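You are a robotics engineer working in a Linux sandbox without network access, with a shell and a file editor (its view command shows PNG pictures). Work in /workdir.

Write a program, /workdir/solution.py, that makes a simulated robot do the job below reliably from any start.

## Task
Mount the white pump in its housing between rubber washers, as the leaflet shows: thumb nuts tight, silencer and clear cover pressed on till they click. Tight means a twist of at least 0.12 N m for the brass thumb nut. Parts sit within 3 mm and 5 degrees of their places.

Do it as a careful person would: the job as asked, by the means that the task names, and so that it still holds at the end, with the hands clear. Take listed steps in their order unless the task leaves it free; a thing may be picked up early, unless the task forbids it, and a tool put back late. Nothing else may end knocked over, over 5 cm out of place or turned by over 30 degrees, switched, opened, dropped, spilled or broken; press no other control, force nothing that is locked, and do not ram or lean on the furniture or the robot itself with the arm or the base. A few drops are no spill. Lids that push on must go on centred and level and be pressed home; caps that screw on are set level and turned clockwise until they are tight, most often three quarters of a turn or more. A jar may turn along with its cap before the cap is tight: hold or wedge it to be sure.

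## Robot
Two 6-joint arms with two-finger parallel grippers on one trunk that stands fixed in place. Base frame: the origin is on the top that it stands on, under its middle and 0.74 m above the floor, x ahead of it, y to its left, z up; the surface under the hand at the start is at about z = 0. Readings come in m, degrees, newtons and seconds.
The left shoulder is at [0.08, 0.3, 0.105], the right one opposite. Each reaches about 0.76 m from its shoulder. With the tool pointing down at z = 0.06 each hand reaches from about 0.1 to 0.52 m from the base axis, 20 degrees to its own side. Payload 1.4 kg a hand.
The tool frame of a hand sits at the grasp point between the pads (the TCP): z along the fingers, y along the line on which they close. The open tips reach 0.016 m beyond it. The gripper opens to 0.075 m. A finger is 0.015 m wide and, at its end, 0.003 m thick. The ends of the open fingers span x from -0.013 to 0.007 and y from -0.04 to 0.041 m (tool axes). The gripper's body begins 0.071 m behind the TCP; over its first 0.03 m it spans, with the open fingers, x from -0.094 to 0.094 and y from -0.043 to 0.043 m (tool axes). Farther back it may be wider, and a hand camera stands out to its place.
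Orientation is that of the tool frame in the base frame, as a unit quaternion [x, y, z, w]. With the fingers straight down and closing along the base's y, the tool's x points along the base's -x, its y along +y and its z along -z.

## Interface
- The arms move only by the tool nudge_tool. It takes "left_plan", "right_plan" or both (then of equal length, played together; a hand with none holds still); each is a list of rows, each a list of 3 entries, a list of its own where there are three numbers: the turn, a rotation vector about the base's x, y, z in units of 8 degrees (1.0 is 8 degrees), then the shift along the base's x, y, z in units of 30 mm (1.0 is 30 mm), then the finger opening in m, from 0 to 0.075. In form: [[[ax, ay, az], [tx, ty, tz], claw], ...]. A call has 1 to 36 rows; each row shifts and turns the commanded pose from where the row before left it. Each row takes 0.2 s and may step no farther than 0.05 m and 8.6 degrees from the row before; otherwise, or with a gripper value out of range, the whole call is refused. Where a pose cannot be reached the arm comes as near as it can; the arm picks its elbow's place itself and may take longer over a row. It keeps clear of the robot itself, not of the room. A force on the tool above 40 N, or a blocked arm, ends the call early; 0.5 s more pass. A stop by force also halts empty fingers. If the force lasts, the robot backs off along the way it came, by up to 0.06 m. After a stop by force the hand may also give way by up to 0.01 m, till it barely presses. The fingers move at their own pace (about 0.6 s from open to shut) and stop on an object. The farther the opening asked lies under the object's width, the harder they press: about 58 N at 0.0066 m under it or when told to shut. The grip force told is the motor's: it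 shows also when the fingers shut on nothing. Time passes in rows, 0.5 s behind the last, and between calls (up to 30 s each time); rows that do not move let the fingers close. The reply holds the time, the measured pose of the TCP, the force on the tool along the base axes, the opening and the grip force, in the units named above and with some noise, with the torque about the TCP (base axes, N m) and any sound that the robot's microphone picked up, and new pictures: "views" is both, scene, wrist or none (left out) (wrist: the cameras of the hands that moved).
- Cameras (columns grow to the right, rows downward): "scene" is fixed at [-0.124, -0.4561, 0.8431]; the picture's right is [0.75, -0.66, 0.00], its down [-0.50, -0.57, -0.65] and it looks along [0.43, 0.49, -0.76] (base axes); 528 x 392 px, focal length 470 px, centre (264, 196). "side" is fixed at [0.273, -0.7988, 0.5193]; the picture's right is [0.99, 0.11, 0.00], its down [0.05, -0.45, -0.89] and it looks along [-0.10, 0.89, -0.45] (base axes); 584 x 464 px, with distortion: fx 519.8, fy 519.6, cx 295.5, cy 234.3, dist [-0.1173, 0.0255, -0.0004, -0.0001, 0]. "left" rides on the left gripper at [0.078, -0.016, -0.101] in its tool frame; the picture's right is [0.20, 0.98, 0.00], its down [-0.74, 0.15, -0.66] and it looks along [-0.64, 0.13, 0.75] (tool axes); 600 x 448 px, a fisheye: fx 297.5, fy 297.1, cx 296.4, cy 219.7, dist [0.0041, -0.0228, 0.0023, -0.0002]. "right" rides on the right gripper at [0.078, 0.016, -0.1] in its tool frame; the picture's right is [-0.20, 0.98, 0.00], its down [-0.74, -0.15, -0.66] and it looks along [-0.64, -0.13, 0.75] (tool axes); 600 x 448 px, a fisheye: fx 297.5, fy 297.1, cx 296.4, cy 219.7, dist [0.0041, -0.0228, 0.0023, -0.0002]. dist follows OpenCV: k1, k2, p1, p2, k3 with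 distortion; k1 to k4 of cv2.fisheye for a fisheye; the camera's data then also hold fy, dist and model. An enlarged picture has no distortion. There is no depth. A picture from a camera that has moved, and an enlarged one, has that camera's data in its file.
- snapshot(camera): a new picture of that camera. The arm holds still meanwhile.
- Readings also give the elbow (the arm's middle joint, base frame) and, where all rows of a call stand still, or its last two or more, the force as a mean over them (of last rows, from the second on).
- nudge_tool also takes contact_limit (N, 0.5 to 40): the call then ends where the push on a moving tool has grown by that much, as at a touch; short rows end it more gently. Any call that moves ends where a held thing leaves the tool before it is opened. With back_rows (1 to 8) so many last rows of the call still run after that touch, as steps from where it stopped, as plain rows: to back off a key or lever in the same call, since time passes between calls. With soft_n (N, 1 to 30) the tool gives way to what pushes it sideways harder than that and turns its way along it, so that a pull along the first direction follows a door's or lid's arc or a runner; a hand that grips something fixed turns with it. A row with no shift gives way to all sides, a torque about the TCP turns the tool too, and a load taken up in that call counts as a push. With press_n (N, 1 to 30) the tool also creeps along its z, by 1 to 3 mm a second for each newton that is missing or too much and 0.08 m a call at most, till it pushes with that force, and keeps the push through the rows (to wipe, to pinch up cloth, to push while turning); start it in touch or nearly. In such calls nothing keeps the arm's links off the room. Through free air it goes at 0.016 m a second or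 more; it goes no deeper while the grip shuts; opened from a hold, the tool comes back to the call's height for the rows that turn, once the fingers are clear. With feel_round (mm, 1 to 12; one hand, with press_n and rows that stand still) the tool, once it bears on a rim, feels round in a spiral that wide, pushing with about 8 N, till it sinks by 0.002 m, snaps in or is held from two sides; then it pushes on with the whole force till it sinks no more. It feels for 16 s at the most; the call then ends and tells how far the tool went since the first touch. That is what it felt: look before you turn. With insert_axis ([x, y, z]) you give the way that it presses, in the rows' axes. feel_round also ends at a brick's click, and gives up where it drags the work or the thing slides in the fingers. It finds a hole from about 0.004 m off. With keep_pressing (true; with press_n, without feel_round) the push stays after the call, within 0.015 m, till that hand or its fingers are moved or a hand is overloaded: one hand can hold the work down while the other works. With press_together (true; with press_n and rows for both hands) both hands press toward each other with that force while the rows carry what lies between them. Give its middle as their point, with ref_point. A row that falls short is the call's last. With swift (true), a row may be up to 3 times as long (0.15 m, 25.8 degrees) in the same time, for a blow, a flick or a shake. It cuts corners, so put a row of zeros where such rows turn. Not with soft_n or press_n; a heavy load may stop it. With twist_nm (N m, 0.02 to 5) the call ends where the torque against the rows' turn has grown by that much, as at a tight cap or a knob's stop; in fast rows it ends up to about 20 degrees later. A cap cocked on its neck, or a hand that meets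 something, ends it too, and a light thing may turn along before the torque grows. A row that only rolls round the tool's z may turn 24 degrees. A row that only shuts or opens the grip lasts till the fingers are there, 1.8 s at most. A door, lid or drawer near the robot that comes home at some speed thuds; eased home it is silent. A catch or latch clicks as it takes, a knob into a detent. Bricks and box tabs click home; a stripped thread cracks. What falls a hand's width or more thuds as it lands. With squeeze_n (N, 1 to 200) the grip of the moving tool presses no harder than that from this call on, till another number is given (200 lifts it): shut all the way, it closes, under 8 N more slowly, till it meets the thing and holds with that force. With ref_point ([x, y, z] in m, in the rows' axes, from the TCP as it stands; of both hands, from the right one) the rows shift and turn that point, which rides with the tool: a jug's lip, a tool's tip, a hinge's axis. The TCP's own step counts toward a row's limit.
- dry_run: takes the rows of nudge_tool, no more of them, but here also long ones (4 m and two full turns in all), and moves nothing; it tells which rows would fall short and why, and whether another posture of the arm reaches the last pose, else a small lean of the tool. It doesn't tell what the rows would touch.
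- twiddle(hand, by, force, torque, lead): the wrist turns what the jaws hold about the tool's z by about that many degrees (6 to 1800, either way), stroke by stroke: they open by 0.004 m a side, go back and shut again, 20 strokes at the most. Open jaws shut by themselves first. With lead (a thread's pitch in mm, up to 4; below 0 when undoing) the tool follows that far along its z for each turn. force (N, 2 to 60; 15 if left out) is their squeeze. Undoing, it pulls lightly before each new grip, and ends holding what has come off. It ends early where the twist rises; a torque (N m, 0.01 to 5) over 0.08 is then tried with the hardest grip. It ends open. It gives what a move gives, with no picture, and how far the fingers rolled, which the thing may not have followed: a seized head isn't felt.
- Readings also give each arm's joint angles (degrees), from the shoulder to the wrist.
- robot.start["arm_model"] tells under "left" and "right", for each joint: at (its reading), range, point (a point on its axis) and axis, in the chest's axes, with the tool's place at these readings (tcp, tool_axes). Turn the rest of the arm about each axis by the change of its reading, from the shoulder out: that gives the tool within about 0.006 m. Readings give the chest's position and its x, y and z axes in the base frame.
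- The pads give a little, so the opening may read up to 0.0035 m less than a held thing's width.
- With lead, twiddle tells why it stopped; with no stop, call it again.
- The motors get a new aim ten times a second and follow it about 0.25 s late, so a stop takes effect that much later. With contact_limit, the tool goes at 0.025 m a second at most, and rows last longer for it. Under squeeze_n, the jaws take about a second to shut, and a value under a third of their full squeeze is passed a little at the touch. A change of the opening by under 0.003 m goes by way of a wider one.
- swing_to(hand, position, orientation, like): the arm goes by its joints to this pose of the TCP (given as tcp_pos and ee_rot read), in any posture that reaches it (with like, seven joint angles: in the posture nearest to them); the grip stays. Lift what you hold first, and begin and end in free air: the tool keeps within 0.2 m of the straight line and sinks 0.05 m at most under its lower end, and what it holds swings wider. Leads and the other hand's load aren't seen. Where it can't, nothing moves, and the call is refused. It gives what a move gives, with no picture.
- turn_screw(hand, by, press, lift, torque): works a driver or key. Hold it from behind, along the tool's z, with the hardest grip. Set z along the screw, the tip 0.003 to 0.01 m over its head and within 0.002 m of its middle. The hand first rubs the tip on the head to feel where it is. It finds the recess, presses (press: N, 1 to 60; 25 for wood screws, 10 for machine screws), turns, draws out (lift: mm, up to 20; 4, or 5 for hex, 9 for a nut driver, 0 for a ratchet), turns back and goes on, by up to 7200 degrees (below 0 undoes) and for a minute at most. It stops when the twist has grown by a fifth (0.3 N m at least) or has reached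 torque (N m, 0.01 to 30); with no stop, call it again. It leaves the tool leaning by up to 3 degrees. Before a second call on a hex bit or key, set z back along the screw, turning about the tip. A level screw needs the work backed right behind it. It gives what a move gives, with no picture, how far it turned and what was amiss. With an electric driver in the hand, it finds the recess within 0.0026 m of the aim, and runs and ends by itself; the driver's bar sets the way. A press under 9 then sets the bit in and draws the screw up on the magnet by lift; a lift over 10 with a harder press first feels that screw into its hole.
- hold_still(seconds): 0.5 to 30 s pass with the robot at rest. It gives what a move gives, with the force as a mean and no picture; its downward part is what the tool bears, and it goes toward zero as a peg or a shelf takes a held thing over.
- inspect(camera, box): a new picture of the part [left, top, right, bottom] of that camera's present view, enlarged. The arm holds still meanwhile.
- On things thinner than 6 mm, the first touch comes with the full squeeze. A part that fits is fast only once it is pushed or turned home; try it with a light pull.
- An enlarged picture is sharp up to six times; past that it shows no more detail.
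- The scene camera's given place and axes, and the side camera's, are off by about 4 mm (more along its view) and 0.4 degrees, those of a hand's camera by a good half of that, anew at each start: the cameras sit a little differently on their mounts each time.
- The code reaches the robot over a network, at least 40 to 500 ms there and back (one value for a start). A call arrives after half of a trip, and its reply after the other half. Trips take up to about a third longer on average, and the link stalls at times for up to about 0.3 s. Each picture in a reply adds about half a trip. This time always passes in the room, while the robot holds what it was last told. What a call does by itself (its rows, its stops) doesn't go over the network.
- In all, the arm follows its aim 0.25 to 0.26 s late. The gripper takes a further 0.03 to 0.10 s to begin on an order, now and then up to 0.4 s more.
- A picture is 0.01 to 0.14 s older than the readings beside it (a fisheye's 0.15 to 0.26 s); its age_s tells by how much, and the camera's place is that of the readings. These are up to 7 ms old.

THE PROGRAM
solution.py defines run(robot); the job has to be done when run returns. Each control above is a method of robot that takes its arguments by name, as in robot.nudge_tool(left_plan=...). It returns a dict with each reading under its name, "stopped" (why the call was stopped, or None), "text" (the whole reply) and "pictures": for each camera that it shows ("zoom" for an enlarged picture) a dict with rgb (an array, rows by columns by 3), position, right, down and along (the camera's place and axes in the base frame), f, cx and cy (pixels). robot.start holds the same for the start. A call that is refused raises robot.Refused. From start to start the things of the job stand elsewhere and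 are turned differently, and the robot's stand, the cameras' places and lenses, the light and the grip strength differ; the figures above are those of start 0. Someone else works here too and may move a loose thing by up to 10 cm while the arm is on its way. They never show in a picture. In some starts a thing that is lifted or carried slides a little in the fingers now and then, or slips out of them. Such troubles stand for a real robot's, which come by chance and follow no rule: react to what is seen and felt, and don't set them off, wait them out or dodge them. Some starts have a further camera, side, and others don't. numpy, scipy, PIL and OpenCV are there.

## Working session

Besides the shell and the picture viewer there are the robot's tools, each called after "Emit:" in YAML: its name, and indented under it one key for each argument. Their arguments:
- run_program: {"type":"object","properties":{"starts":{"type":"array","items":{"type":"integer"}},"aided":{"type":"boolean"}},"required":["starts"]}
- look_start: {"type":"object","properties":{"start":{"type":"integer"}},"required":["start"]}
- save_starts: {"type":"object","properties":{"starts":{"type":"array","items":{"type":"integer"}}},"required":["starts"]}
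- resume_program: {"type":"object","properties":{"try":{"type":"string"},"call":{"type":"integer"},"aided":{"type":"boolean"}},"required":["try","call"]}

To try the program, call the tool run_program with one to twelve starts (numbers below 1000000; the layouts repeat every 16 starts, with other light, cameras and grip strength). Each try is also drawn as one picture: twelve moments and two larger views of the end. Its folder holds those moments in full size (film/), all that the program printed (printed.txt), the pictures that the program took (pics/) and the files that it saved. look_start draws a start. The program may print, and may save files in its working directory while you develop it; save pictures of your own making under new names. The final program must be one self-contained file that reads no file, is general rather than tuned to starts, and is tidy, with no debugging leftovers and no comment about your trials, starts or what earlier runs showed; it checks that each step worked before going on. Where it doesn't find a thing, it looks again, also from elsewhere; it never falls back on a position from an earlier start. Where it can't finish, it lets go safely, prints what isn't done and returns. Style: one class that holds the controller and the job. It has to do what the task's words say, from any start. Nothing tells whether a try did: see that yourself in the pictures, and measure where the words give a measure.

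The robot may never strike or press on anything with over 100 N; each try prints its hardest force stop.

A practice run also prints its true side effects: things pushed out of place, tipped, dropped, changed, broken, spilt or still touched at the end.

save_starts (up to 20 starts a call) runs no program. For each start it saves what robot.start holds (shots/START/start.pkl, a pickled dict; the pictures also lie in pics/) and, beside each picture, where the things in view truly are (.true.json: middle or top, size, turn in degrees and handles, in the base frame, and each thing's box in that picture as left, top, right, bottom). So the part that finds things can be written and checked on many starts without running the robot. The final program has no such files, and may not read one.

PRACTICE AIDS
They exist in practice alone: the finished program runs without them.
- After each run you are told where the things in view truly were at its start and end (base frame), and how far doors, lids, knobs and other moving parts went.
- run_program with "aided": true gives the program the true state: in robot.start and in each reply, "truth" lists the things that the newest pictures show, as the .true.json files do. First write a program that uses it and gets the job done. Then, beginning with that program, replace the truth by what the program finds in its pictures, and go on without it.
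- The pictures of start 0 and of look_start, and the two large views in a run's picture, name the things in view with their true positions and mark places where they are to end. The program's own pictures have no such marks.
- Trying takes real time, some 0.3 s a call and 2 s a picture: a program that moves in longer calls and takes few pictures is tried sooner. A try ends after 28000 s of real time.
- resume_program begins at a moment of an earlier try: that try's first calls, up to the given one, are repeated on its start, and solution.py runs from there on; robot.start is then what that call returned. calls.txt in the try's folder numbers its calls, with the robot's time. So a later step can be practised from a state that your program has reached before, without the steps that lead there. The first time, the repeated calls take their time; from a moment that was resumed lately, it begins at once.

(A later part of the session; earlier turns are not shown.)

```bash
cd /workdir && cat src/head.py src/a_geom.py src/b_models.py src/b_shapes.py
```

```text
"""Mounts the white pump in its housing: washers, pump, washers, thumb nuts, silencer, cover.

The arms' readings are some millimetres and degrees off, so all fine work is steered by the hand cameras: outlines
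of the fingers, the housing and the parts are fitted to enlarged pictures, and a Kalman filter learns each arm's errors.
"""
from functools import partial
from itertools import groupby, product
from types import SimpleNamespace

import cv2
import numpy as np
from numpy.linalg import inv, norm
from scipy.spatial.transform import Rotation

MM = 0.001
DEG = np.pi / 180
UP = np.array([0.0, 0.0, 1.0])
STILL = np.zeros(6)
EDGE_CONTRAST = 0.07
FROM_AFAR = (14, 12, 10, 8, 6, 4, 3, 2, 1.5, 1, 1)


# ---------------------------------------------------------------- rigid motions
def turn(vector):
    """Rotation matrix of a rotation vector."""
    return cv2.Rodrigues(np.array(vector, float))[0]


def turn_vector(matrix):
    return cv2.Rodrigues(matrix)[0].ravel()


def frame(position=(0, 0, 0), rotation=np.eye(3)):
    pose = np.eye(4)
    pose[:3, :3], pose[:3, 3] = rotation, position
    return pose


def upright(position, yaw=0.0):
    return frame(position, turn(UP * yaw))


def carry(pose, points):
    return np.asarray(points) @ pose[:3, :3].T + pose[:3, 3]


def nudged(pose, step):
    """The pose shifted by step[:3] and turned by step[3:] about its own origin."""
    return frame(pose[:3, 3] + step[:3], turn(step[3:]) @ pose[:3, :3])


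def step_between(start, end):
    return np.r_[end[:3, 3] - start[:3, 3], turn_vector(end[:3, :3] @ start[:3, :3].T)]


def raised(pose, height):
    return frame(UP * height) @ pose


def at_height(pose, height):
    return raised(pose, height - pose[2, 3])


def lean_of(pose):
    """Angle between a pose's z axis and the vertical."""
    return np.arccos(min(1.0, abs(pose[2, 2])))


def spread(shift, angle):
    """Covariance of a pose step from standard deviations (one value or three) in m and radians."""
    return np.diag(np.r_[np.broadcast_to(shift, 3), np.broadcast_to(angle, 3)] ** 2)


def heading(angle):
    return np.stack([np.cos(angle), np.sin(angle), np.zeros_like(angle)], -1)


def bearing(vector):
    return np.arctan2(vector[1], vector[0])


def wrapped(angle, period=2 * np.pi):
    return (angle + period / 2) % period - period / 2


def gap(a, b):
    """Level distance between two poses."""
    return norm(a[:2, 3] - b[:2, 3])


def tool_axes(yaw, tilt):
    """Fingers down with the hand camera looking toward yaw, and the tips swung that way by tilt."""
    return turn(UP * yaw) @ turn([0, -tilt, 0]) @ np.diag([-1.0, 1.0, -1.0])


def forward(arm, joints):
    """The tool's pose by the arm's model, and its Jacobian."""
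    rotation, shift = np.eye(3), np.zeros(3)
    axes, points = np.empty((6, 3)), np.empty((6, 3))
    for i, angle in enumerate(joints - arm.rest):
        axes[i], points[i] = rotation @ arm.axes[i], rotation @ arm.points[i] + shift
        rotation = rotation @ turn(arm.axes[i] * angle)
        shift = points[i] - rotation @ arm.points[i]
    pose = frame(shift, rotation) @ arm.rest_pose
    return pose, np.c_[np.cross(axes, pose[:3, 3] - points), axes].T


# ---------------------------------------------------------------- outlines
# An outline maps the eye's place in a thing's own frame to rows of: a point on an edge, the edge's direction,
# the outward direction, the polarity (+1 if it is brighter outside, -1 if darker, 0 if unknown) and a weight.
def edge_rows(points, along, outward, polarity=0, weight=1.0):
    rows = np.empty((len(points), 11))
    rows[:, :3], rows[:, 3:6], rows[:, 6:9], rows[:, 9], rows[:, 10] = points, along, outward, polarity, weight
    return rows


def segment(start, end, outward, count, polarity=0):
    start, end = np.array(start, float), np.array(end, float)
    return edge_rows(start + np.linspace(0.06, 0.94, count)[:, None] * (end - start), end - start, outward, polarity)


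def ring(eye, centre, radius, count, polarity=0, side=0):
    """A level circle; side is +1 for the half nearest to the eye and -1 for the far half."""
    outward = heading((np.arange(count) + 0.5) * 2 * np.pi / count)
    points = centre + radius * outward
    return edge_rows(points, np.cross(UP, outward), outward, polarity, side * ((eye - points) * outward).sum(1) >= 0)


def flanks(eye, foot, radius, height, count, polarity=0):
    """The two straight sides of an upright cylinder."""
    toward = (eye - foot)[:2]
    aside = np.arccos(min(1.0, radius / (norm(toward) + 1e-9)))
    sides = heading(np.arctan2(toward[1], toward[0]) + np.array([-aside, aside]))
    return np.vstack([segment(foot + radius * way, foot + radius * way + UP * height, way, count, polarity)
                      for way in sides])


def lathe(eye, profile, count, polarity=0):
    """Edges of a turned body whose profile of (radius, height) runs from its foot up, inward and down its bore."""
    profile = np.array(profile)
    outward = heading((np.arange(count) + 0.5) * 2 * np.pi / count)
    runs = np.diff(profile, axis=0)
    faces = [rise * outward - widening * UP for widening, rise in runs]
    rows = []
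    for i, (radius, height) in enumerate(profile[1:-1]):
        points = radius * outward + UP * height
        below, above = (((eye - points) * face).sum(1) > 0 for face in faces[i:i + 2])
        bore = runs[i + 1, 1] < 0
        rim = (below != above) & ~bore
        rows.append(edge_rows(points, np.cross(UP, outward), outward, polarity * rim,
                              np.where(rim, 1.0, (below | above) * (0.5 if bore else 0.25))))
        if abs(runs[i + 1, 0]) < 1e-9 and not bore:
            rows.append(flanks(eye, UP * height, radius, runs[i + 1, 1], count // 8, polarity))
    return np.vstack(rows)


def unhidden(eye, rows, cylinders):
    """Takes the weight off the rows that upright cylinders (x, y, radius, bottom, top) hide from the eye."""
    rays = eye - rows[:, :3]
    for x, y, radius, bottom, top in cylinders:
        low, high = (np.clip((z - rows[:, 2]) / rays[:, 2], 0, 1) for z in (bottom, top))
        offset = rows[:, :2] - [x, y]
        nearest = np.clip(-(offset * rays[:, :2]).sum(1) / ((rays[:, :2] ** 2).sum(1) + 1e-12), low, high)
        rows[:, 10] *= (high <= low + 1e-4) | (norm(offset + nearest[:, None] * rays[:, :2], axis=1) > radius)
    return rows


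# ---------------------------------------------------------------- the things' shapes, each in its own frame
STUDS = 43 * MM * heading(np.radians([0, 120, 240]))
FLANGE_TOP, RIM_TOP, BOSS_TOP, STUD_TOP = 51.5 * MM, 58.4 * MM, 58.8 * MM, 88.9 * MM
PUMP_PLATE, PUMP_TOP, NIPPLE_TOP = 2.4 * MM, 16 * MM, 24 * MM
HOUSING_BULK = [(0, 0, 55 * MM, 0, 40 * MM), (0, 0, 65 * MM, 38 * MM, 50 * MM), (0, 0, 59 * MM, 40 * MM, 57 * MM)]
STUD_BULK = [(x, y, 3.5 * MM, BOSS_TOP, STUD_TOP) for x, y, _ in STUDS]

# Corners of a finger in the tool's frame, with y counted outward from its pad.
FINGER_TIP = 15.6 * MM
FINGER_BACK = MM * np.array([[5.2, 0, 15.2], [5.9, 2.67, 15.65], [6.07, 7.56, -12.55], [6.6, 21.25, -46.6]])
FINGER_PAD = MM * np.array([[5.2, 0, 15.2], [-5.3, 0, 15.1], [-20.1, 0, -1.6], [-37, 0, -36.6]])
FINGER_ROOT = MM * np.array([[8, 0, -71], [8, 30, -71], [8, 27, -55], [-50, 0, -71]])


def turned_part(profile, polarity=0):
    return partial(lathe, profile=MM * np.array(profile), count=48, polarity=polarity)


def housing_outline(eye, bulk=()):
    """bulk holds the cylinders of the parts that are mounted."""
    plate = []
    for way in heading(np.radians([0, 90, 180, 270])):
        aside = np.cross(UP, way)
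        middle = 80 * MM * way + UP * (0 if eye @ way > 80 * MM else 4 * MM)
        plate += [segment(middle - 78 * MM * aside, middle + 78 * MM * aside, way, 30, 1),
                  ring(eye, 66 * MM * (way + aside) + UP * 5.6 * MM, 4.3 * MM, 10, -1)]
    rows = [unhidden(eye, np.vstack(plate), HOUSING_BULK),
            unhidden(eye, ring(eye, UP * FLANGE_TOP, 64 * MM, 80), [(0, 0, 60 * MM, FLANGE_TOP, 58 * MM)]),
            ring(eye, UP * RIM_TOP, 56.6 * MM, 60, 1, -1), ring(eye, UP * RIM_TOP, 58.7 * MM, 60, 0, -1),
            ring(eye, UP * BOSS_TOP, 11 * MM, 16, 0, 1)]
    rows += [ring(eye, stud + UP * BOSS_TOP, 10 * MM, 20, -1) for stud in STUDS]
    rows = [unhidden(eye, np.vstack(rows), STUD_BULK)]
    for stud in STUDS:
        rows += [flanks(eye, stud + UP * BOSS_TOP, 2.5 * MM, 29 * MM, 10),
                 ring(eye, stud + UP * STUD_TOP, 1.8 * MM, 10, 0, -1)]
    return unhidden(eye, np.vstack(rows), bulk)


def pump_outline(eye):
    rows = [ring(eye, UP * 3.7 * MM, 21.5 * MM, 48, 0, 1)]
    for stud in STUDS:
        way = stud / norm(stud)
        ear = ring(eye, stud + UP * PUMP_PLATE, 9 * MM, 28)
        ear[:, 10] *= ear[:, 6:9] @ way > -0.6
        rows += [ear, ring(eye, stud + UP * PUMP_PLATE, 3 * MM, 14)]
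        for aside in (np.cross(UP, way), np.cross(way, UP)):
            edge = 6.9 * MM * aside + UP * PUMP_PLATE
            rows.append(segment(edge + 22 * MM * way, edge + 36 * MM * way, aside, 6))
    rows = unhidden(eye, np.vstack(rows), [(0, 0, 18.5 * MM, 0, PUMP_TOP)])
    return np.vstack([rows, ring(eye, UP * PUMP_TOP, 17.8 * MM, 48), flanks(eye, UP * 4 * MM, 18 * MM, 11 * MM, 4)])


def cover_outline(eye):
    return np.vstack([ring(eye, UP * 57.5 * MM, 13.7 * MM, 32, 1, 1), ring(eye, UP * 71.7 * MM, 13.3 * MM, 32, 1, -1),
                      flanks(eye, UP * 58 * MM, 13.7 * MM, 13 * MM, 6, 1), ring(eye, 0 * UP, 63.5 * MM, 90, 1, 1),
                      flanks(eye, UP * 5 * MM, 63.2 * MM, 45 * MM, 8, 1)])


def on_finger(corners, side, opening):
    return (corners + [0, opening / 2, 0]) * [1, side, 1]


def finger_outline(eye, opening):
    rows = []
    for side in (-1, 1):
        back, pad = on_finger(FINGER_BACK, side, opening), on_finger(FINGER_PAD, side, opening)
        rows += [segment(a, b, [0, side, 1], count, 1) for a, b, count in zip(back, back[1:], (3, 12, 14))]
        rows += [segment(a, b, [0, -side, 0], count, 1) for a, b, count in zip(pad, pad[1:], (6, 10, 12))]
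    return np.vstack(rows)


def gripper_hulls(opening):
    """Convex pieces, in the tool's frame, that make up what the hand camera sees of the gripper."""
    pieces = (np.r_[FINGER_BACK[:3], FINGER_PAD], np.r_[FINGER_BACK[2:], FINGER_PAD[2:], FINGER_ROOT])
    body = MM * np.array([[x, y, z] for x in (-50, -20, 15) for y in (-85, -40, 0, 40, 85) for z in (-69, -115)])
    return [body] + [on_finger(piece, side, opening) for piece in pieces for side in (-1, 1)]


def gripper_points(opening):
    """Points all over the side of the gripper that faces the work."""
    edges = [np.linspace(a, b, 6) for chain in (FINGER_BACK, FINGER_PAD, FINGER_PAD + [0, 3 * MM, 0])
             for a, b in zip(chain, chain[1:])]
    body = [[x, y, z] for x in np.linspace(-94, 94, 9) for y in np.linspace(-86, 86, 9) for z in (-71, -125)
            if min(abs(x), abs(y)) < 48]
    return np.vstack([on_finger(np.vstack(edges), side, opening) for side in (-1, 1)] + [MM * np.array(body)])


def part(outline, bulk, width, room, tips, squeeze, tint):
    """bulk: cylinders that enclose it. It is gripped across width with the tips that far above its foot; in mm.

    tint is the range of the warmth of its colour.
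    """
    bulk = MM * np.array(bulk, float)
    return SimpleNamespace(outline=outline, bulk=bulk, height=bulk[:, 4].max(), width=width * MM, tips=tips * MM,
                           radius=(norm(bulk[:, :2], axis=1) + bulk[:, 2]).max(), opening=(width + 2 * room) * MM,
                           squeeze=squeeze, tint=tint)


NEUTRAL, BRASS, BLUE = (-0.35, 0.55), (0.55, 9), (-9, -0.35)
PARTS = {
    "nut": part(turned_part([(0, 0), (8.35, 0), (8.85, 0.5), (8.85, 11.5), (8.35, 12), (3.7, 12), (3.7, 0)]),
                [(0, 0, 9.3, 0, 12)], width=18, room=5, tips=3, squeeze=25, tint=BRASS),
    "silencer": part(turned_part([(0, 0), (8, 0), (8, 14), (6.5, 16), (0, 16)]),
                     [(0, 0, 8.2, 0, 16)], width=16, room=6, tips=5, squeeze=30, tint=BLUE),
    "washer": part(turned_part([(0, 0), (8.9, 0), (9.5, 0.6), (9.5, 8.4), (8.9, 9), (3.9, 9), (2.9, 8.2), (2.9, 0)], 1),
                   [(0, 0, 9.7, 0, 9)], width=19, room=4, tips=2.2, squeeze=20, tint=NEUTRAL),
    "cover": part(cover_outline, [(0, 0, 64, 0, 57.5), (0, 0, 14, 57.5, 72)],
                  width=27.5, room=8, tips=60, squeeze=45, tint=NEUTRAL),
    "pump": part(pump_outline, [(0, 0, 22, 0, 4), (0, 0, 18.5, 0, 16), (0, 0, 4, 0, 24)]
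                 + [(x * k, y * k, 9.5, 0, 2.4) for x, y, _ in STUDS / MM for k in (0.65, 1)],
                 width=36, room=7, tips=6, squeeze=30, tint=NEUTRAL),
}


def seats(kind, places, height, entry):
    """Where parts of a kind belong in the housing's frame, and the height at which each meets what guides it."""
    return [SimpleNamespace(kind=kind, pose=frame(place + UP * height), entry=entry) for place in places]


PUMP_SEAT, MIDDLE = BOSS_TOP + PARTS["washer"].height, np.zeros((1, 3))
SEATS = (seats("washer", STUDS, BOSS_TOP, STUD_TOP) + seats("pump", MIDDLE, PUMP_SEAT, STUD_TOP)
         + seats("washer", STUDS, PUMP_SEAT + PUMP_PLATE, STUD_TOP)
         + seats("nut", STUDS, PUMP_SEAT + PUMP_PLATE + PARTS["washer"].height, STUD_TOP)
         + seats("silencer", MIDDLE, 85 * MM, PUMP_SEAT + NIPPLE_TOP) + seats("cover", MIDDLE, FLANGE_TOP, RIM_TOP))


def bulk_of(thing):
    """The cylinders that enclose an upright part, in the frame in which its pose is given."""
    bulk = PARTS[thing.kind].bulk.copy()
    bulk[:, :2] = bulk[:, :2] @ thing.pose[:2, :2].T + thing.pose[:2, 3]
    bulk[:, 3:] += thing.pose[2, 3]
    return list(bulk)


def hulls_of(kind, pose):
    circle = heading(np.radians(np.arange(0, 360, 20)))
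    return [carry(pose, np.vstack([[x, y, z] + radius * circle for z in heights]))
            for x, y, radius, *heights in PARTS[kind].bulk]


def clearance(points, cylinders):
    """How far the points stay from the nearest of some cylinders that stand on the table."""
    cylinders = np.array(cylinders)
    aside = norm(points[:, None, :2] - cylinders[:, :2], axis=2) - cylinders[:, 2]
    return np.maximum(aside, points[:, 2:] - cylinders[:, 4]).min()
```

```bash
cd /workdir && cat src/c_vision.py src/d_find.py src/e_arm.py
```

```text
# ---------------------------------------------------------------- pictures
def camera_pose(picture):
    axes = np.c_[picture["right"], picture["down"], picture["along"]]
    return frame(picture["position"], Rotation.from_matrix(axes).as_matrix())


def pixels(picture, points):
    """Where points, given in the camera's frame, fall in a picture."""
    flat = points[..., :2] / np.maximum(points[..., 2:], 1e-4)
    if picture.get("model"):
        radius = norm(flat, axis=-1, keepdims=True) + 1e-9
        k = picture["dist"]
        if picture["model"] == "fisheye":
            angle = np.arctan(radius)
            flat = flat / radius * angle * np.polyval([k[3], k[2], k[1], k[0], 1], angle ** 2)
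        else:
            flat = flat * np.polyval([k[4], k[1], k[0], 1], np.minimum(radius, 1.2) ** 2)
    return flat * [picture["f"], picture.get("fy", picture["f"])] + [picture["cx"] - 0.5, picture["cy"] - 0.5]


def sample(image, spots):
    """The image's values at an array of pixel positions; zero outside it."""
    flat = np.clip(spots, -99, 9999).reshape(-1, 2).astype(np.float32)
    padded = np.pad(flat, ((0, -len(flat) % 1024), (0, 0))).reshape(-1, 1024, 2)
    values = cv2.remap(image, padded, None, cv2.INTER_LINEAR)
    return values.reshape(-1, *image.shape[2:])[:len(flat)].reshape(*spots.shape[:-1], *image.shape[2:])


def free_field(picture, blockers, margin):
    """1 where the picture shows the scene, at least margin pixels from its border and from convex blockers."""
    hidden = np.zeros(picture["rgb"].shape[:2], np.uint8)
    for points in blockers:
        corners = np.clip(pixels(picture, points), -9999, 9999).astype(np.int32)
        cv2.fillConvexPoly(hidden, cv2.convexHull(corners), 1)
    hidden[[0, -1]] = hidden[:, [0, -1]] = 1
    return 1.0 - cv2.dilate(hidden, np.ones((2 * margin + 1,) * 2, np.uint8)).astype(np.float32)


def edge_view(picture, blockers=(), blur=1.0):
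    """The picture with its colour gradients, blanked where convex blockers (camera frame) hide the scene."""
    smooth = cv2.GaussianBlur(picture["rgb"].astype(np.float32), (0, 0), blur)
    free = free_field(picture, blockers, 2)
    gain = (free / np.sqrt(cv2.GaussianBlur(smooth.mean(2), (0, 0), 8) + 10) * blur / 16)[..., None]
    return dict(picture, free=free, gx=cv2.Sobel(smooth, -1, 1, 0) * gain, gy=cv2.Sobel(smooth, -1, 0, 1) * gain)


def drawn(view, outline, pose):
    """The outline samples that a model at this pose (camera frame) shows, with their pixels and outward normals."""
    rows = outline(inv(pose)[:3, 3])
    rows = rows[(rows[:, 10] > 0) & (carry(pose, rows[:, :3])[:, 2] > 0.02)]
    spots, along, outward = (pixels(view, carry(pose, rows[:, :3] + 1e-4 * way))
                             for way in (0, rows[:, 3:6], rows[:, 6:9]))
    normals = (along - spots)[:, ::-1] * [-1, 1]
    normals /= norm(normals, axis=1, keepdims=True) + 1e-12
    normals *= np.sign((normals * (outward - spots)).sum(1, keepdims=True) + 1e-12)
    return rows, spots, normals


def edge_strength(view, spots, normals, polarity):
    """Gradient across the outline at spots (samples x trials), and how surely that is an edge along the outline."""
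    gx, gy = sample(view["gx"], spots), sample(view["gy"], spots)
    nx, ny, polarity = normals[:, :1, None], normals[:, 1:, None], polarity[:, None]
    across, along = gx * nx + gy * ny, gx * ny - gy * nx
    strength = np.sqrt((across ** 2).mean(2)) * (across.sum(2) * polarity >= 0)
    clean = np.maximum(strength - 2 * np.sqrt((along ** 2).mean(2)), 0)
    return strength, clean ** 2 / (clean ** 2 + EDGE_CONTRAST ** 2)


def edge_candidates(view, rows, spots, normals, reach):
    """Offsets along each sample's normal at which the picture has an edge, and their weights."""
    offsets = np.arange(-reach, reach + 1.0)
    strength, sure = edge_strength(view, spots[:, None] + offsets[:, None] * normals[:, None], normals, rows[:, 9])
    before, here, after = strength[:, :-2], strength[:, 1:-1], strength[:, 2:]
    peak = (here > before) & (here >= after)
    finer = np.where(peak, 0.5 * (before - after) / np.minimum(before - 2 * here + after, -1e-9), 0)
    return offsets[1:-1] + finer, peak * sure[:, 1:-1] * (1 + here)


def fit_outline(view, outline, pose_of, prior, step=np.zeros(6), widths=(4, 3, 2, 1.5, 1, 1)):
    """Finds the step for which a model at pose_of(step) (camera frame) lies on the picture's edges.

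    prior is the step's covariance. Returns the step, the picture's information about it, the share of the
    outline in view that met an edge, and the share of the outline that is in view.
    """
    stiffness = inv(prior)
    for width in widths:
        rows, spots, normals = drawn(view, outline, pose_of(step))
        offsets, weights = edge_candidates(view, rows, spots, normals, int(3 * width + 2))
        slopes = np.stack([((pixels(view, carry(pose_of(step + 1e-5 * e), rows[:, :3])) - spots) * normals).sum(1)
                           for e in np.eye(6)], 1) / 1e-5
        change = np.zeros(6)
        for _ in range(4):
            near = weights * np.exp(-0.5 * ((offsets - (slopes @ change)[:, None]) / width) ** 2)
            total = near.sum(1)
            trust = total / (total + 0.2) * rows[:, 10]
            weighted = slopes.T * trust / (2 * width) ** 2
            information = weighted @ slopes
            pull = weighted @ ((near * offsets).sum(1) / (total + 1e-9))
            change = np.linalg.solve(information + stiffness, pull - stiffness @ step)
        step = step + change
    in_view = (sample(view["free"], spots) * rows[:, 10]).sum()
    return SimpleNamespace(step=step, information=information, score=trust.sum() / (in_view + 5),
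                           shown=in_view / (rows[:, 10].sum() + 1e-9))


def scan_outline(view, outline, pose, shifts):
    """How well the outline meets the picture's edges for each shift (camera frame) of a model at pose."""
    rows, _, normals = drawn(view, outline, pose)
    keep = slice(None, None, 1 + len(rows) // 160)
    rows, normals = rows[keep], normals[keep]
    spots = pixels(view, carry(pose, rows[:, :3])[:, None] + shifts)
    return rows[:, 10] @ edge_strength(view, spots, normals, rows[:, 9])[1] / (rows[:, 10].sum() + 1e-9)


def shift_grid(reach, pitch):
    steps = np.arange(-reach, reach + pitch / 2, pitch)
    grid = np.stack(np.meshgrid(steps, steps, [0.0]), -1).reshape(-1, 3)
    return grid[norm(grid, axis=1) <= reach + pitch / 2]


def peaks(places, scores, count, apart):
    """The indices of the best places that lie some way apart."""
    found, left = [], np.arange(len(places))
    while len(left) and len(found) < count:
        found.append(left[scores[left].argmax()])
        left = left[norm(places[left] - places[found[-1]], axis=1) >= apart]
    return found


def search_outline(view, outline, camera, pose, reach, yaws):
    """The three poses, shifted level and turned by one of the yaws, in which an outline meets the edges best."""
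    pitch = max(0.6 * MM, 5 * (inv(camera) @ pose)[2, 3] / view["f"])
    shifts, turned = shift_grid(reach, pitch), [pose @ upright(0, yaw) for yaw in yaws]
    scores = np.array([scan_outline(view, outline, inv(camera) @ start, shifts @ camera[:3, :3]) for start in turned])
    return [frame(shifts[i]) @ turned[scores[:, i].argmax()] for i in peaks(shifts, scores.max(0), 3, 4 * pitch)]


def best_fit(view, outline, camera, starts, prior, widths):
    """Fits an outline from each of some poses; returns the best pose and its score."""
    results = []
    for start in starts:
        fit = fit_outline(view, outline, lambda step: inv(camera) @ nudged(start, step), prior, widths=widths)
        results.append((nudged(start, fit.step), fit.score * min(1, fit.shown / 0.3)))
    return max(results, key=lambda result: result[1])


def log_colour(picture, points):
    """The logarithm of the typical colour at some points in the camera's frame."""
    return np.log(np.median(sample(picture["rgb"], pixels(picture, points)), axis=0) + 6.0)


# ---------------------------------------------------------------- finding things by their colour
MAP_PITCH = 2 * MM
TABLE = np.stack(np.meshgrid(np.arange(0.02, 0.7, MAP_PITCH), np.arange(-0.7, 0.5, MAP_PITCH), 0.0), -1)[:, :, 0]
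PATCHES = TABLE[40:-35:10, 35:-55:10].reshape(-1, 3)

# The spot that gives a thing away (for the cover, its knob): the colour feature that marks it, its least contrast,
# and in mm its height, its radius, the distance at which it has ended and that at which the bare table shows.
SPOTS = {"nut": ("warm", 0.2, 7, 9, 19, 19), "silencer": ("cold", 0.35, 8, 9, 19, 25),
         "washer": ("black", 0.4, 12, 9, 19, 19), "cover": ("black", 0.3, 65, 13, 27, 100),
         "pump": ("grey", 0.4, 10, 17, 64, 64), "housing": ("black", 0.5, 25, 65, 150, 150)}


def in_sight(lens, free, camera, points, cylinders, steepness):
    """Which points a camera sees from near the vertical, clear of some cylinders, and their pixels."""
    eye, local = camera[:3, 3], carry(inv(camera), points)
    spots, length, drop = pixels(lens, local), norm(local, axis=1), eye[2] - points[:, 2]
    seen = (sample(free, spots) > 0.9) & (drop > length * np.cos(steepness)) & (local[:, 2] > 0.5 * length)
    behind = eye + (points - eye) * eye[2] / drop[:, None]
    seen[seen] = unhidden(eye, edge_rows(behind[seen], UP, UP), cylinders)[:, 10] > 0
    return seen, spots


def colour_features(colours, seen):
    """Features of colours, each measured against the table's own colour."""
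    logs = np.log(colours + 6.0)
    warm, light = logs[..., 0] - logs[..., 2], logs.mean(-1)
    tone, dark = np.median(warm[seen]), np.median(light[seen]) - light
    return {"warm": np.minimum(warm - tone, 0.7), "cold": tone - warm,
            "black": np.maximum(dark, 0) * (abs(warm - tone / 2) < 0.5),
            "grey": np.clip((tone - warm) / 0.2, 0, 1) * np.clip((1.3 - dark) / 0.4, 0, 1)}


def spot_means(feature, seen, radius):
    """A feature's mean over a round spot at each place; not a number where too little of the spot is seen."""
    share, total = (cv2.GaussianBlur(values.astype(np.float32), (0, 0), 0.45 * radius / MAP_PITCH)
                    for values in (seen, feature * seen))
    return total / np.where(share > 0.5, share, np.nan)


def around(values, distance):
    """For each place, a map's values at twelve places around it."""
    ways = np.rint(distance / MAP_PITCH * heading(np.radians(np.arange(0, 360, 30)))[:, :2]).astype(int)
    return np.array([np.roll(values, way, (0, 1)) for way in ways])


def likely_places(picture, free, camera, cylinders, kind):
    """The places on the table, best first, where a picture's colours suggest a thing of a kind."""
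    feature, least, *sizes = SPOTS[kind]
    height, radius, ended, bare = MM * np.array(sizes)
    seen, spots = in_sight(picture, free, camera, TABLE.reshape(-1, 3) + height * UP, cylinders, 62 * DEG)
    seen, colours = seen.reshape(TABLE.shape[:2]), sample(picture["rgb"], spots).reshape(TABLE.shape)
    if not seen.any():
        return []
    features = colour_features(colours, seen)
    spot, grey = spot_means(features[feature], seen, radius), around(spot_means(features["grey"], seen, radius), bare)
    others = np.sort(np.nan_to_num(around(spot, ended), nan=-9), axis=0)
    contrast = spot - others[-2]
    strong = (contrast > least) & (others[-5] > -9) & ((grey > 0.45).sum(0) <= 0.6 * (grey <= 0.45).sum(0))
    return TABLE[strong][peaks(TABLE[strong], contrast[strong], 8, ended)]


# ---------------------------------------------------------------- the robot
TRAVEL_HEIGHT = 0.135
GEAR_PLAY = 0.12 * DEG
JOINT_MARGINS = np.radians([[2, 2, 42, 1.2, 5, 2], [2, 2, 2, 1.2, 5, 2]])
STROKE, NUT_SQUEEZE, NUT_TWIST = 115 * DEG, 38, 0.2
PINCH = MM * np.array([0.0, 0.0, 11.6])
TILTS = (0, 2, 4, 7, 10, 14, 18, 24, 30, -8, -16, -24, -32)
POLE = [(0, 0, 0.055, 0, 0.06), (0, 0, 0.025, 0, 1)]
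FIXTURES = POLE + [(0.06, y, 0.04, 0, 0.17) for y in (-0.3, 0.3)]

# What the filter learns of an arm: per joint an offset, a sag, a gain and a gear play; then an offset of the tool,
# and a last small error that holds only near the posture in which it was seen.
ARM_ERRORS = np.r_[np.radians([2, 2, 2, 2, 2, 2]), np.radians([0, 3, 3, 3, 1, 0]), np.full(6, 0.006),
                   np.radians([0.08, 0.02, 0.02, 0.04, 0.04, 0.04]), np.full(3, 0.8 * MM), np.full(3, 0.3 * DEG),
                   np.full(3, 1.0 * MM), np.full(3, 0.35 * DEG)]
USUAL_ERRORS = np.r_[np.zeros(6), np.radians([0, 2, 1, 0, 0, 0]), np.zeros(6), GEAR_PLAY, np.zeros(17)]


class Setback(Exception):
    """A step went wrong and may be begun again."""


class Unfinished(Exception):
    """The job cannot be carried on."""


class PumpJob:
    """The controller of both arms and the steps of the job."""

    def __init__(self, robot):
        self.robot = robot
        self.errors = np.r_[np.zeros(3), USUAL_ERRORS, USUAL_ERRORS]
        self.doubt = np.diag(np.r_[0.03, 0.03, 0.1, ARM_ERRORS, ARM_ERRORS] ** 2)
        self.arms = [self.make_arm(robot.start, hand, i) for i, hand in enumerate(("right", "left"))]
        self.loose, self.mounted, self.vacated = [], [], []
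        self.missed, self.clicked = None, False
        self.note(robot.start)

    # ------------------------------------------------------------ readings and the arms' true poses
    @staticmethod
    def told_pose(reply, hand):
        return frame(reply[hand + "_tcp_pos"], Rotation.from_quat(reply[hand + "_ee_rot"]).as_matrix())

    def make_arm(self, start, hand, index):
        model, lens = start["arm_model"][hand], start["pictures"][hand]
        chest = frame(start["chest position"], np.transpose(start["chest axes"]))
        used = norm(model["axis"], axis=1) > 0.5
        axes = np.array(model["axis"])[used] @ chest[:3, :3].T
        rest = np.radians(model["at"])[used]
        mount = inv(self.told_pose(start, hand)) @ camera_pose(lens)
        return SimpleNamespace(
            hand=hand, side=2 * index - 1, used=used, rest=rest, limits=np.radians(model["range"])[used].T,
            axes=axes / norm(axes, axis=1, keepdims=True), points=carry(chest, model["point"])[used],
            rest_pose=chest @ frame(model["tcp"], Rotation.from_matrix(np.transpose(model["tool_axes"])).as_matrix()),
            states=3 + len(ARM_ERRORS) * index + np.arange(len(ARM_ERRORS)), joints=rest, seen_at=rest,
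            slack=np.zeros(6), strain=STILL, lens=lens, told_mount=mount, mount=mount, opening=0.075, held=None,
            parked=False, able=True)

    def note(self, reply):
        """Takes in the readings of a reply."""
        for arm in self.arms:
            arm.width = reply[arm.hand + "_grip_width"]
            joints = np.radians(reply[arm.hand + "_joint angles"])[arm.used]
            self.note_pose(arm, self.told_pose(reply, arm.hand), joints)
        self.clicked |= any(sound in str(reply.get("heard")) for sound in ("snap", "click"))
        return reply

    @staticmethod
    def note_pose(arm, told, joints):
        for _ in range(2):
            pose, jacobian = forward(arm, joints)
            joints = joints + np.linalg.lstsq(jacobian, step_between(pose, told), rcond=1e-3)[0]
        arm.slack, arm.joints = np.clip(arm.slack + (joints - arm.joints) / GEAR_PLAY, -1, 1), joints

    @staticmethod
    def joint_errors(arm, joints, jacobian):
        """The matrix that takes an arm's first 24 error states to the errors of its joints."""
        return np.hstack([np.diag(cause) for cause in (np.ones(6), -jacobian[2], joints - arm.rest, -arm.slack)])

    @staticmethod
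    def nearness(arm, joints):
        return np.exp(-(norm((joints - arm.seen_at) * [1, 1, 1, 1, 1, 0.5]) / 0.6) ** 2)

    def true_pose(self, arm, joints):
        errors = self.errors[arm.states]
        jacobian = forward(arm, joints)[1]
        pose = forward(arm, joints + self.joint_errors(arm, joints, jacobian) @ errors[:24])[0]
        return nudged(pose @ nudged(np.eye(4), errors[24:30]), errors[30:] * self.nearness(arm, joints)), jacobian

    def pose(self, arm):
        return self.true_pose(arm, arm.joints)[0]

    def housing(self):
        return upright([*self.errors[:2], 0], self.errors[2])

    def solve(self, arm, goal, joints=None):
        """Joints that bring the tool to the goal, and what is left over; at a joint's limit the tool leans."""
        if joints is None:
            joints = arm.rest.copy()
            joints[0] += arm.axes[0, 2] * bearing(goal[:3, 3] - arm.points[0])
        low, high = arm.limits + JOINT_MARGINS * [[1], [-1]]
        weights = np.array([1, 1, 1, 0.03, 0.03, 0.03])
        for _ in range(25):
            pose, jacobian = self.true_pose(arm, joints)
            miss = step_between(pose, goal)
            free = np.ones(6)
            for _ in range(2):
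                slopes = weights[:, None] * jacobian * free
                change = np.linalg.solve(slopes.T @ slopes + 1e-6 * np.eye(6), slopes.T @ (weights * miss))
                free = free * ~((joints <= low) & (change < 0) | (joints >= high) & (change > 0))
            joints = np.clip(joints + change / max(1, 2 * abs(change).max()), low, high)
            if abs(change).max() < 1e-4:
                break
        return joints, miss

    def reaches(self, arm, goal):
        miss = self.solve(arm, goal)[1]
        return norm(miss[:3]) < 0.5 * MM and norm(miss[3:]) < 0.2 * DEG

    # ------------------------------------------------------------ moving
    @staticmethod
    def plan(arm, steps, openings=None):
        return {arm.hand + "_plan": [[list(step[3:] / (8 * DEG)), list(step[:3] / 0.03), float(opening)]
                                     for step, opening in zip(steps, openings or [arm.opening] * len(steps))]}

    def play(self, arm, steps, openings=None, **options):
        """Plays steps of the command and makes sure that a held part is still there; tells why they were stopped."""
        arm.parked = False
        stopped = self.note(self.robot.nudge_tool(**self.plan(arm, steps, openings), **options))["stopped"]
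        if stopped and arm.held:
            self.note(self.robot.hold_still(seconds=1))
        if arm.held and not self.holds(arm, arm.held.kind):
            kind, arm.held, self.missed = arm.held.kind, None, self.pose(arm)[:3, 3]
            raise Setback(f"the {kind} slipped out of the fingers")
        return stopped

    @staticmethod
    def holds(arm, kind):
        return -4.5 * MM < arm.width - PARTS[kind].width < 1.5 * MM

    def steps_along(self, arm, path, pace, turn_pace=8 * DEG):
        """Steps of the command that lead the joints along a path, ahead by what the gears' play will take."""
        poses, slack = [forward(arm, arm.joints)[0]], arm.slack
        gears = self.errors[arm.states[18:24]].clip(0, 0.3 * DEG)
        for before, joints in zip([arm.joints] + path, path):
            slack = np.clip(slack + 2 * (joints - before) / GEAR_PLAY, -1, 1)
            poses.append(forward(arm, joints + gears * (slack - arm.slack))[0])
        steps = []
        for step in map(step_between, poses, poses[1:]):
            count = int(np.ceil(max(norm(step[:3]) / pace, norm(step[3:]) / turn_pace, 1e-6)))
            steps += [step / count] * count
        return steps

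    def drive(self, arm, path, pace=0.03):
        steps = self.steps_along(arm, path, pace) + [STILL]
        for first in range(0, len(steps), 36):
            stopped = self.play(arm, steps[first:first + 36])
            if stopped:
                raise Setback(stopped)

    def straight(self, arm, joints, goal):
        """The path of joints that takes the tool straight to a true pose."""
        start, path = self.true_pose(arm, joints)[0], []
        step = step_between(start, goal)
        count = int(np.ceil(max(norm(step[:3]) / 0.025, norm(step[3:]) / (7 * DEG), 1e-6)))
        for share in np.arange(1, count + 1) / count:
            joints = self.solve(arm, nudged(start, share * step), joints)[0]
            path.append(joints)
        return path

    def line(self, arm, goal, pace):
        self.drive(arm, self.straight(arm, arm.joints, goal), pace)

    def lift(self, arm, height):
        self.line(arm, raised(self.pose(arm), height), 0.01)

    def settle(self, arm, goal, within=MM):
        """Moves to a pose in free air and corrects, ever more gently, until the readings agree with it."""
        for gain in (1, 0.7, 0.6):
            self.line(arm, nudged(self.pose(arm), gain * step_between(self.pose(arm), goal)), 0.015)
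            miss = step_between(self.pose(arm), goal)
            if norm(miss[:3] * [1, 1, 0.45]) < within and norm(miss[3:]) < 1.2 * DEG:
                break

    def route(self, arm, goal):
        """The path up to a safe height, across by the joints, and straight down to the goal."""
        height = TRAVEL_HEIGHT + (PARTS[arm.held.kind].tips if arm.held else 0)
        path, start = [arm.joints], self.pose(arm)
        if start[2, 3] < height - 0.01:
            path += self.straight(arm, arm.joints, at_height(start, height))
            path.append(path[-1])
        end = self.solve(arm, raised(goal, max(0, height - goal[2, 3])))[0]
        count = int(np.ceil(max(abs(end - path[-1]) / np.radians([4, 4, 4, 6, 6, 7])) + 1e-6))
        for joints in np.linspace(path[-1], end, count + 1)[1:]:
            pose = self.true_pose(arm, joints)[0]
            path.append(self.solve(arm, raised(pose, max(0, height - pose[2, 3])), joints)[0])
        if goal[2, 3] < height:
            path += [path[-1]] + self.straight(arm, path[-1], goal)
        return path[1:]

    def meets_robot(self, arm, goal):
        """Asks whether the arm would meet the robot itself on its way to a pose."""
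        path = self.route(arm, goal)
        poses = [forward(arm, joints)[0] for joints in [arm.joints] + path[::-1][::1 + len(path) // 12][::-1]]
        steps = list(map(step_between, poses, poses[1:]))
        return "would meet" in self.robot.dry_run(**self.plan(arm, steps))["text"]

    def travel(self, arm, goal):
        for other in self.arms:
            if other is not arm and not other.parked:
                self.park(other)
        self.drive(arm, self.route(arm, goal))

    def park(self, arm):
        yaw = 30 * DEG * arm.side
        place = arm.points[0] * [1, 1, 0] + 0.25 * heading(yaw) + 0.17 * UP
        self.drive(arm, self.route(arm, frame(place, tool_axes(yaw, 10 * DEG))))
        arm.parked = True

    def set_opening(self, arm, opening, rows=3, **options):
        arm.opening = opening
        self.play(arm, [STILL] * rows, **options)
```

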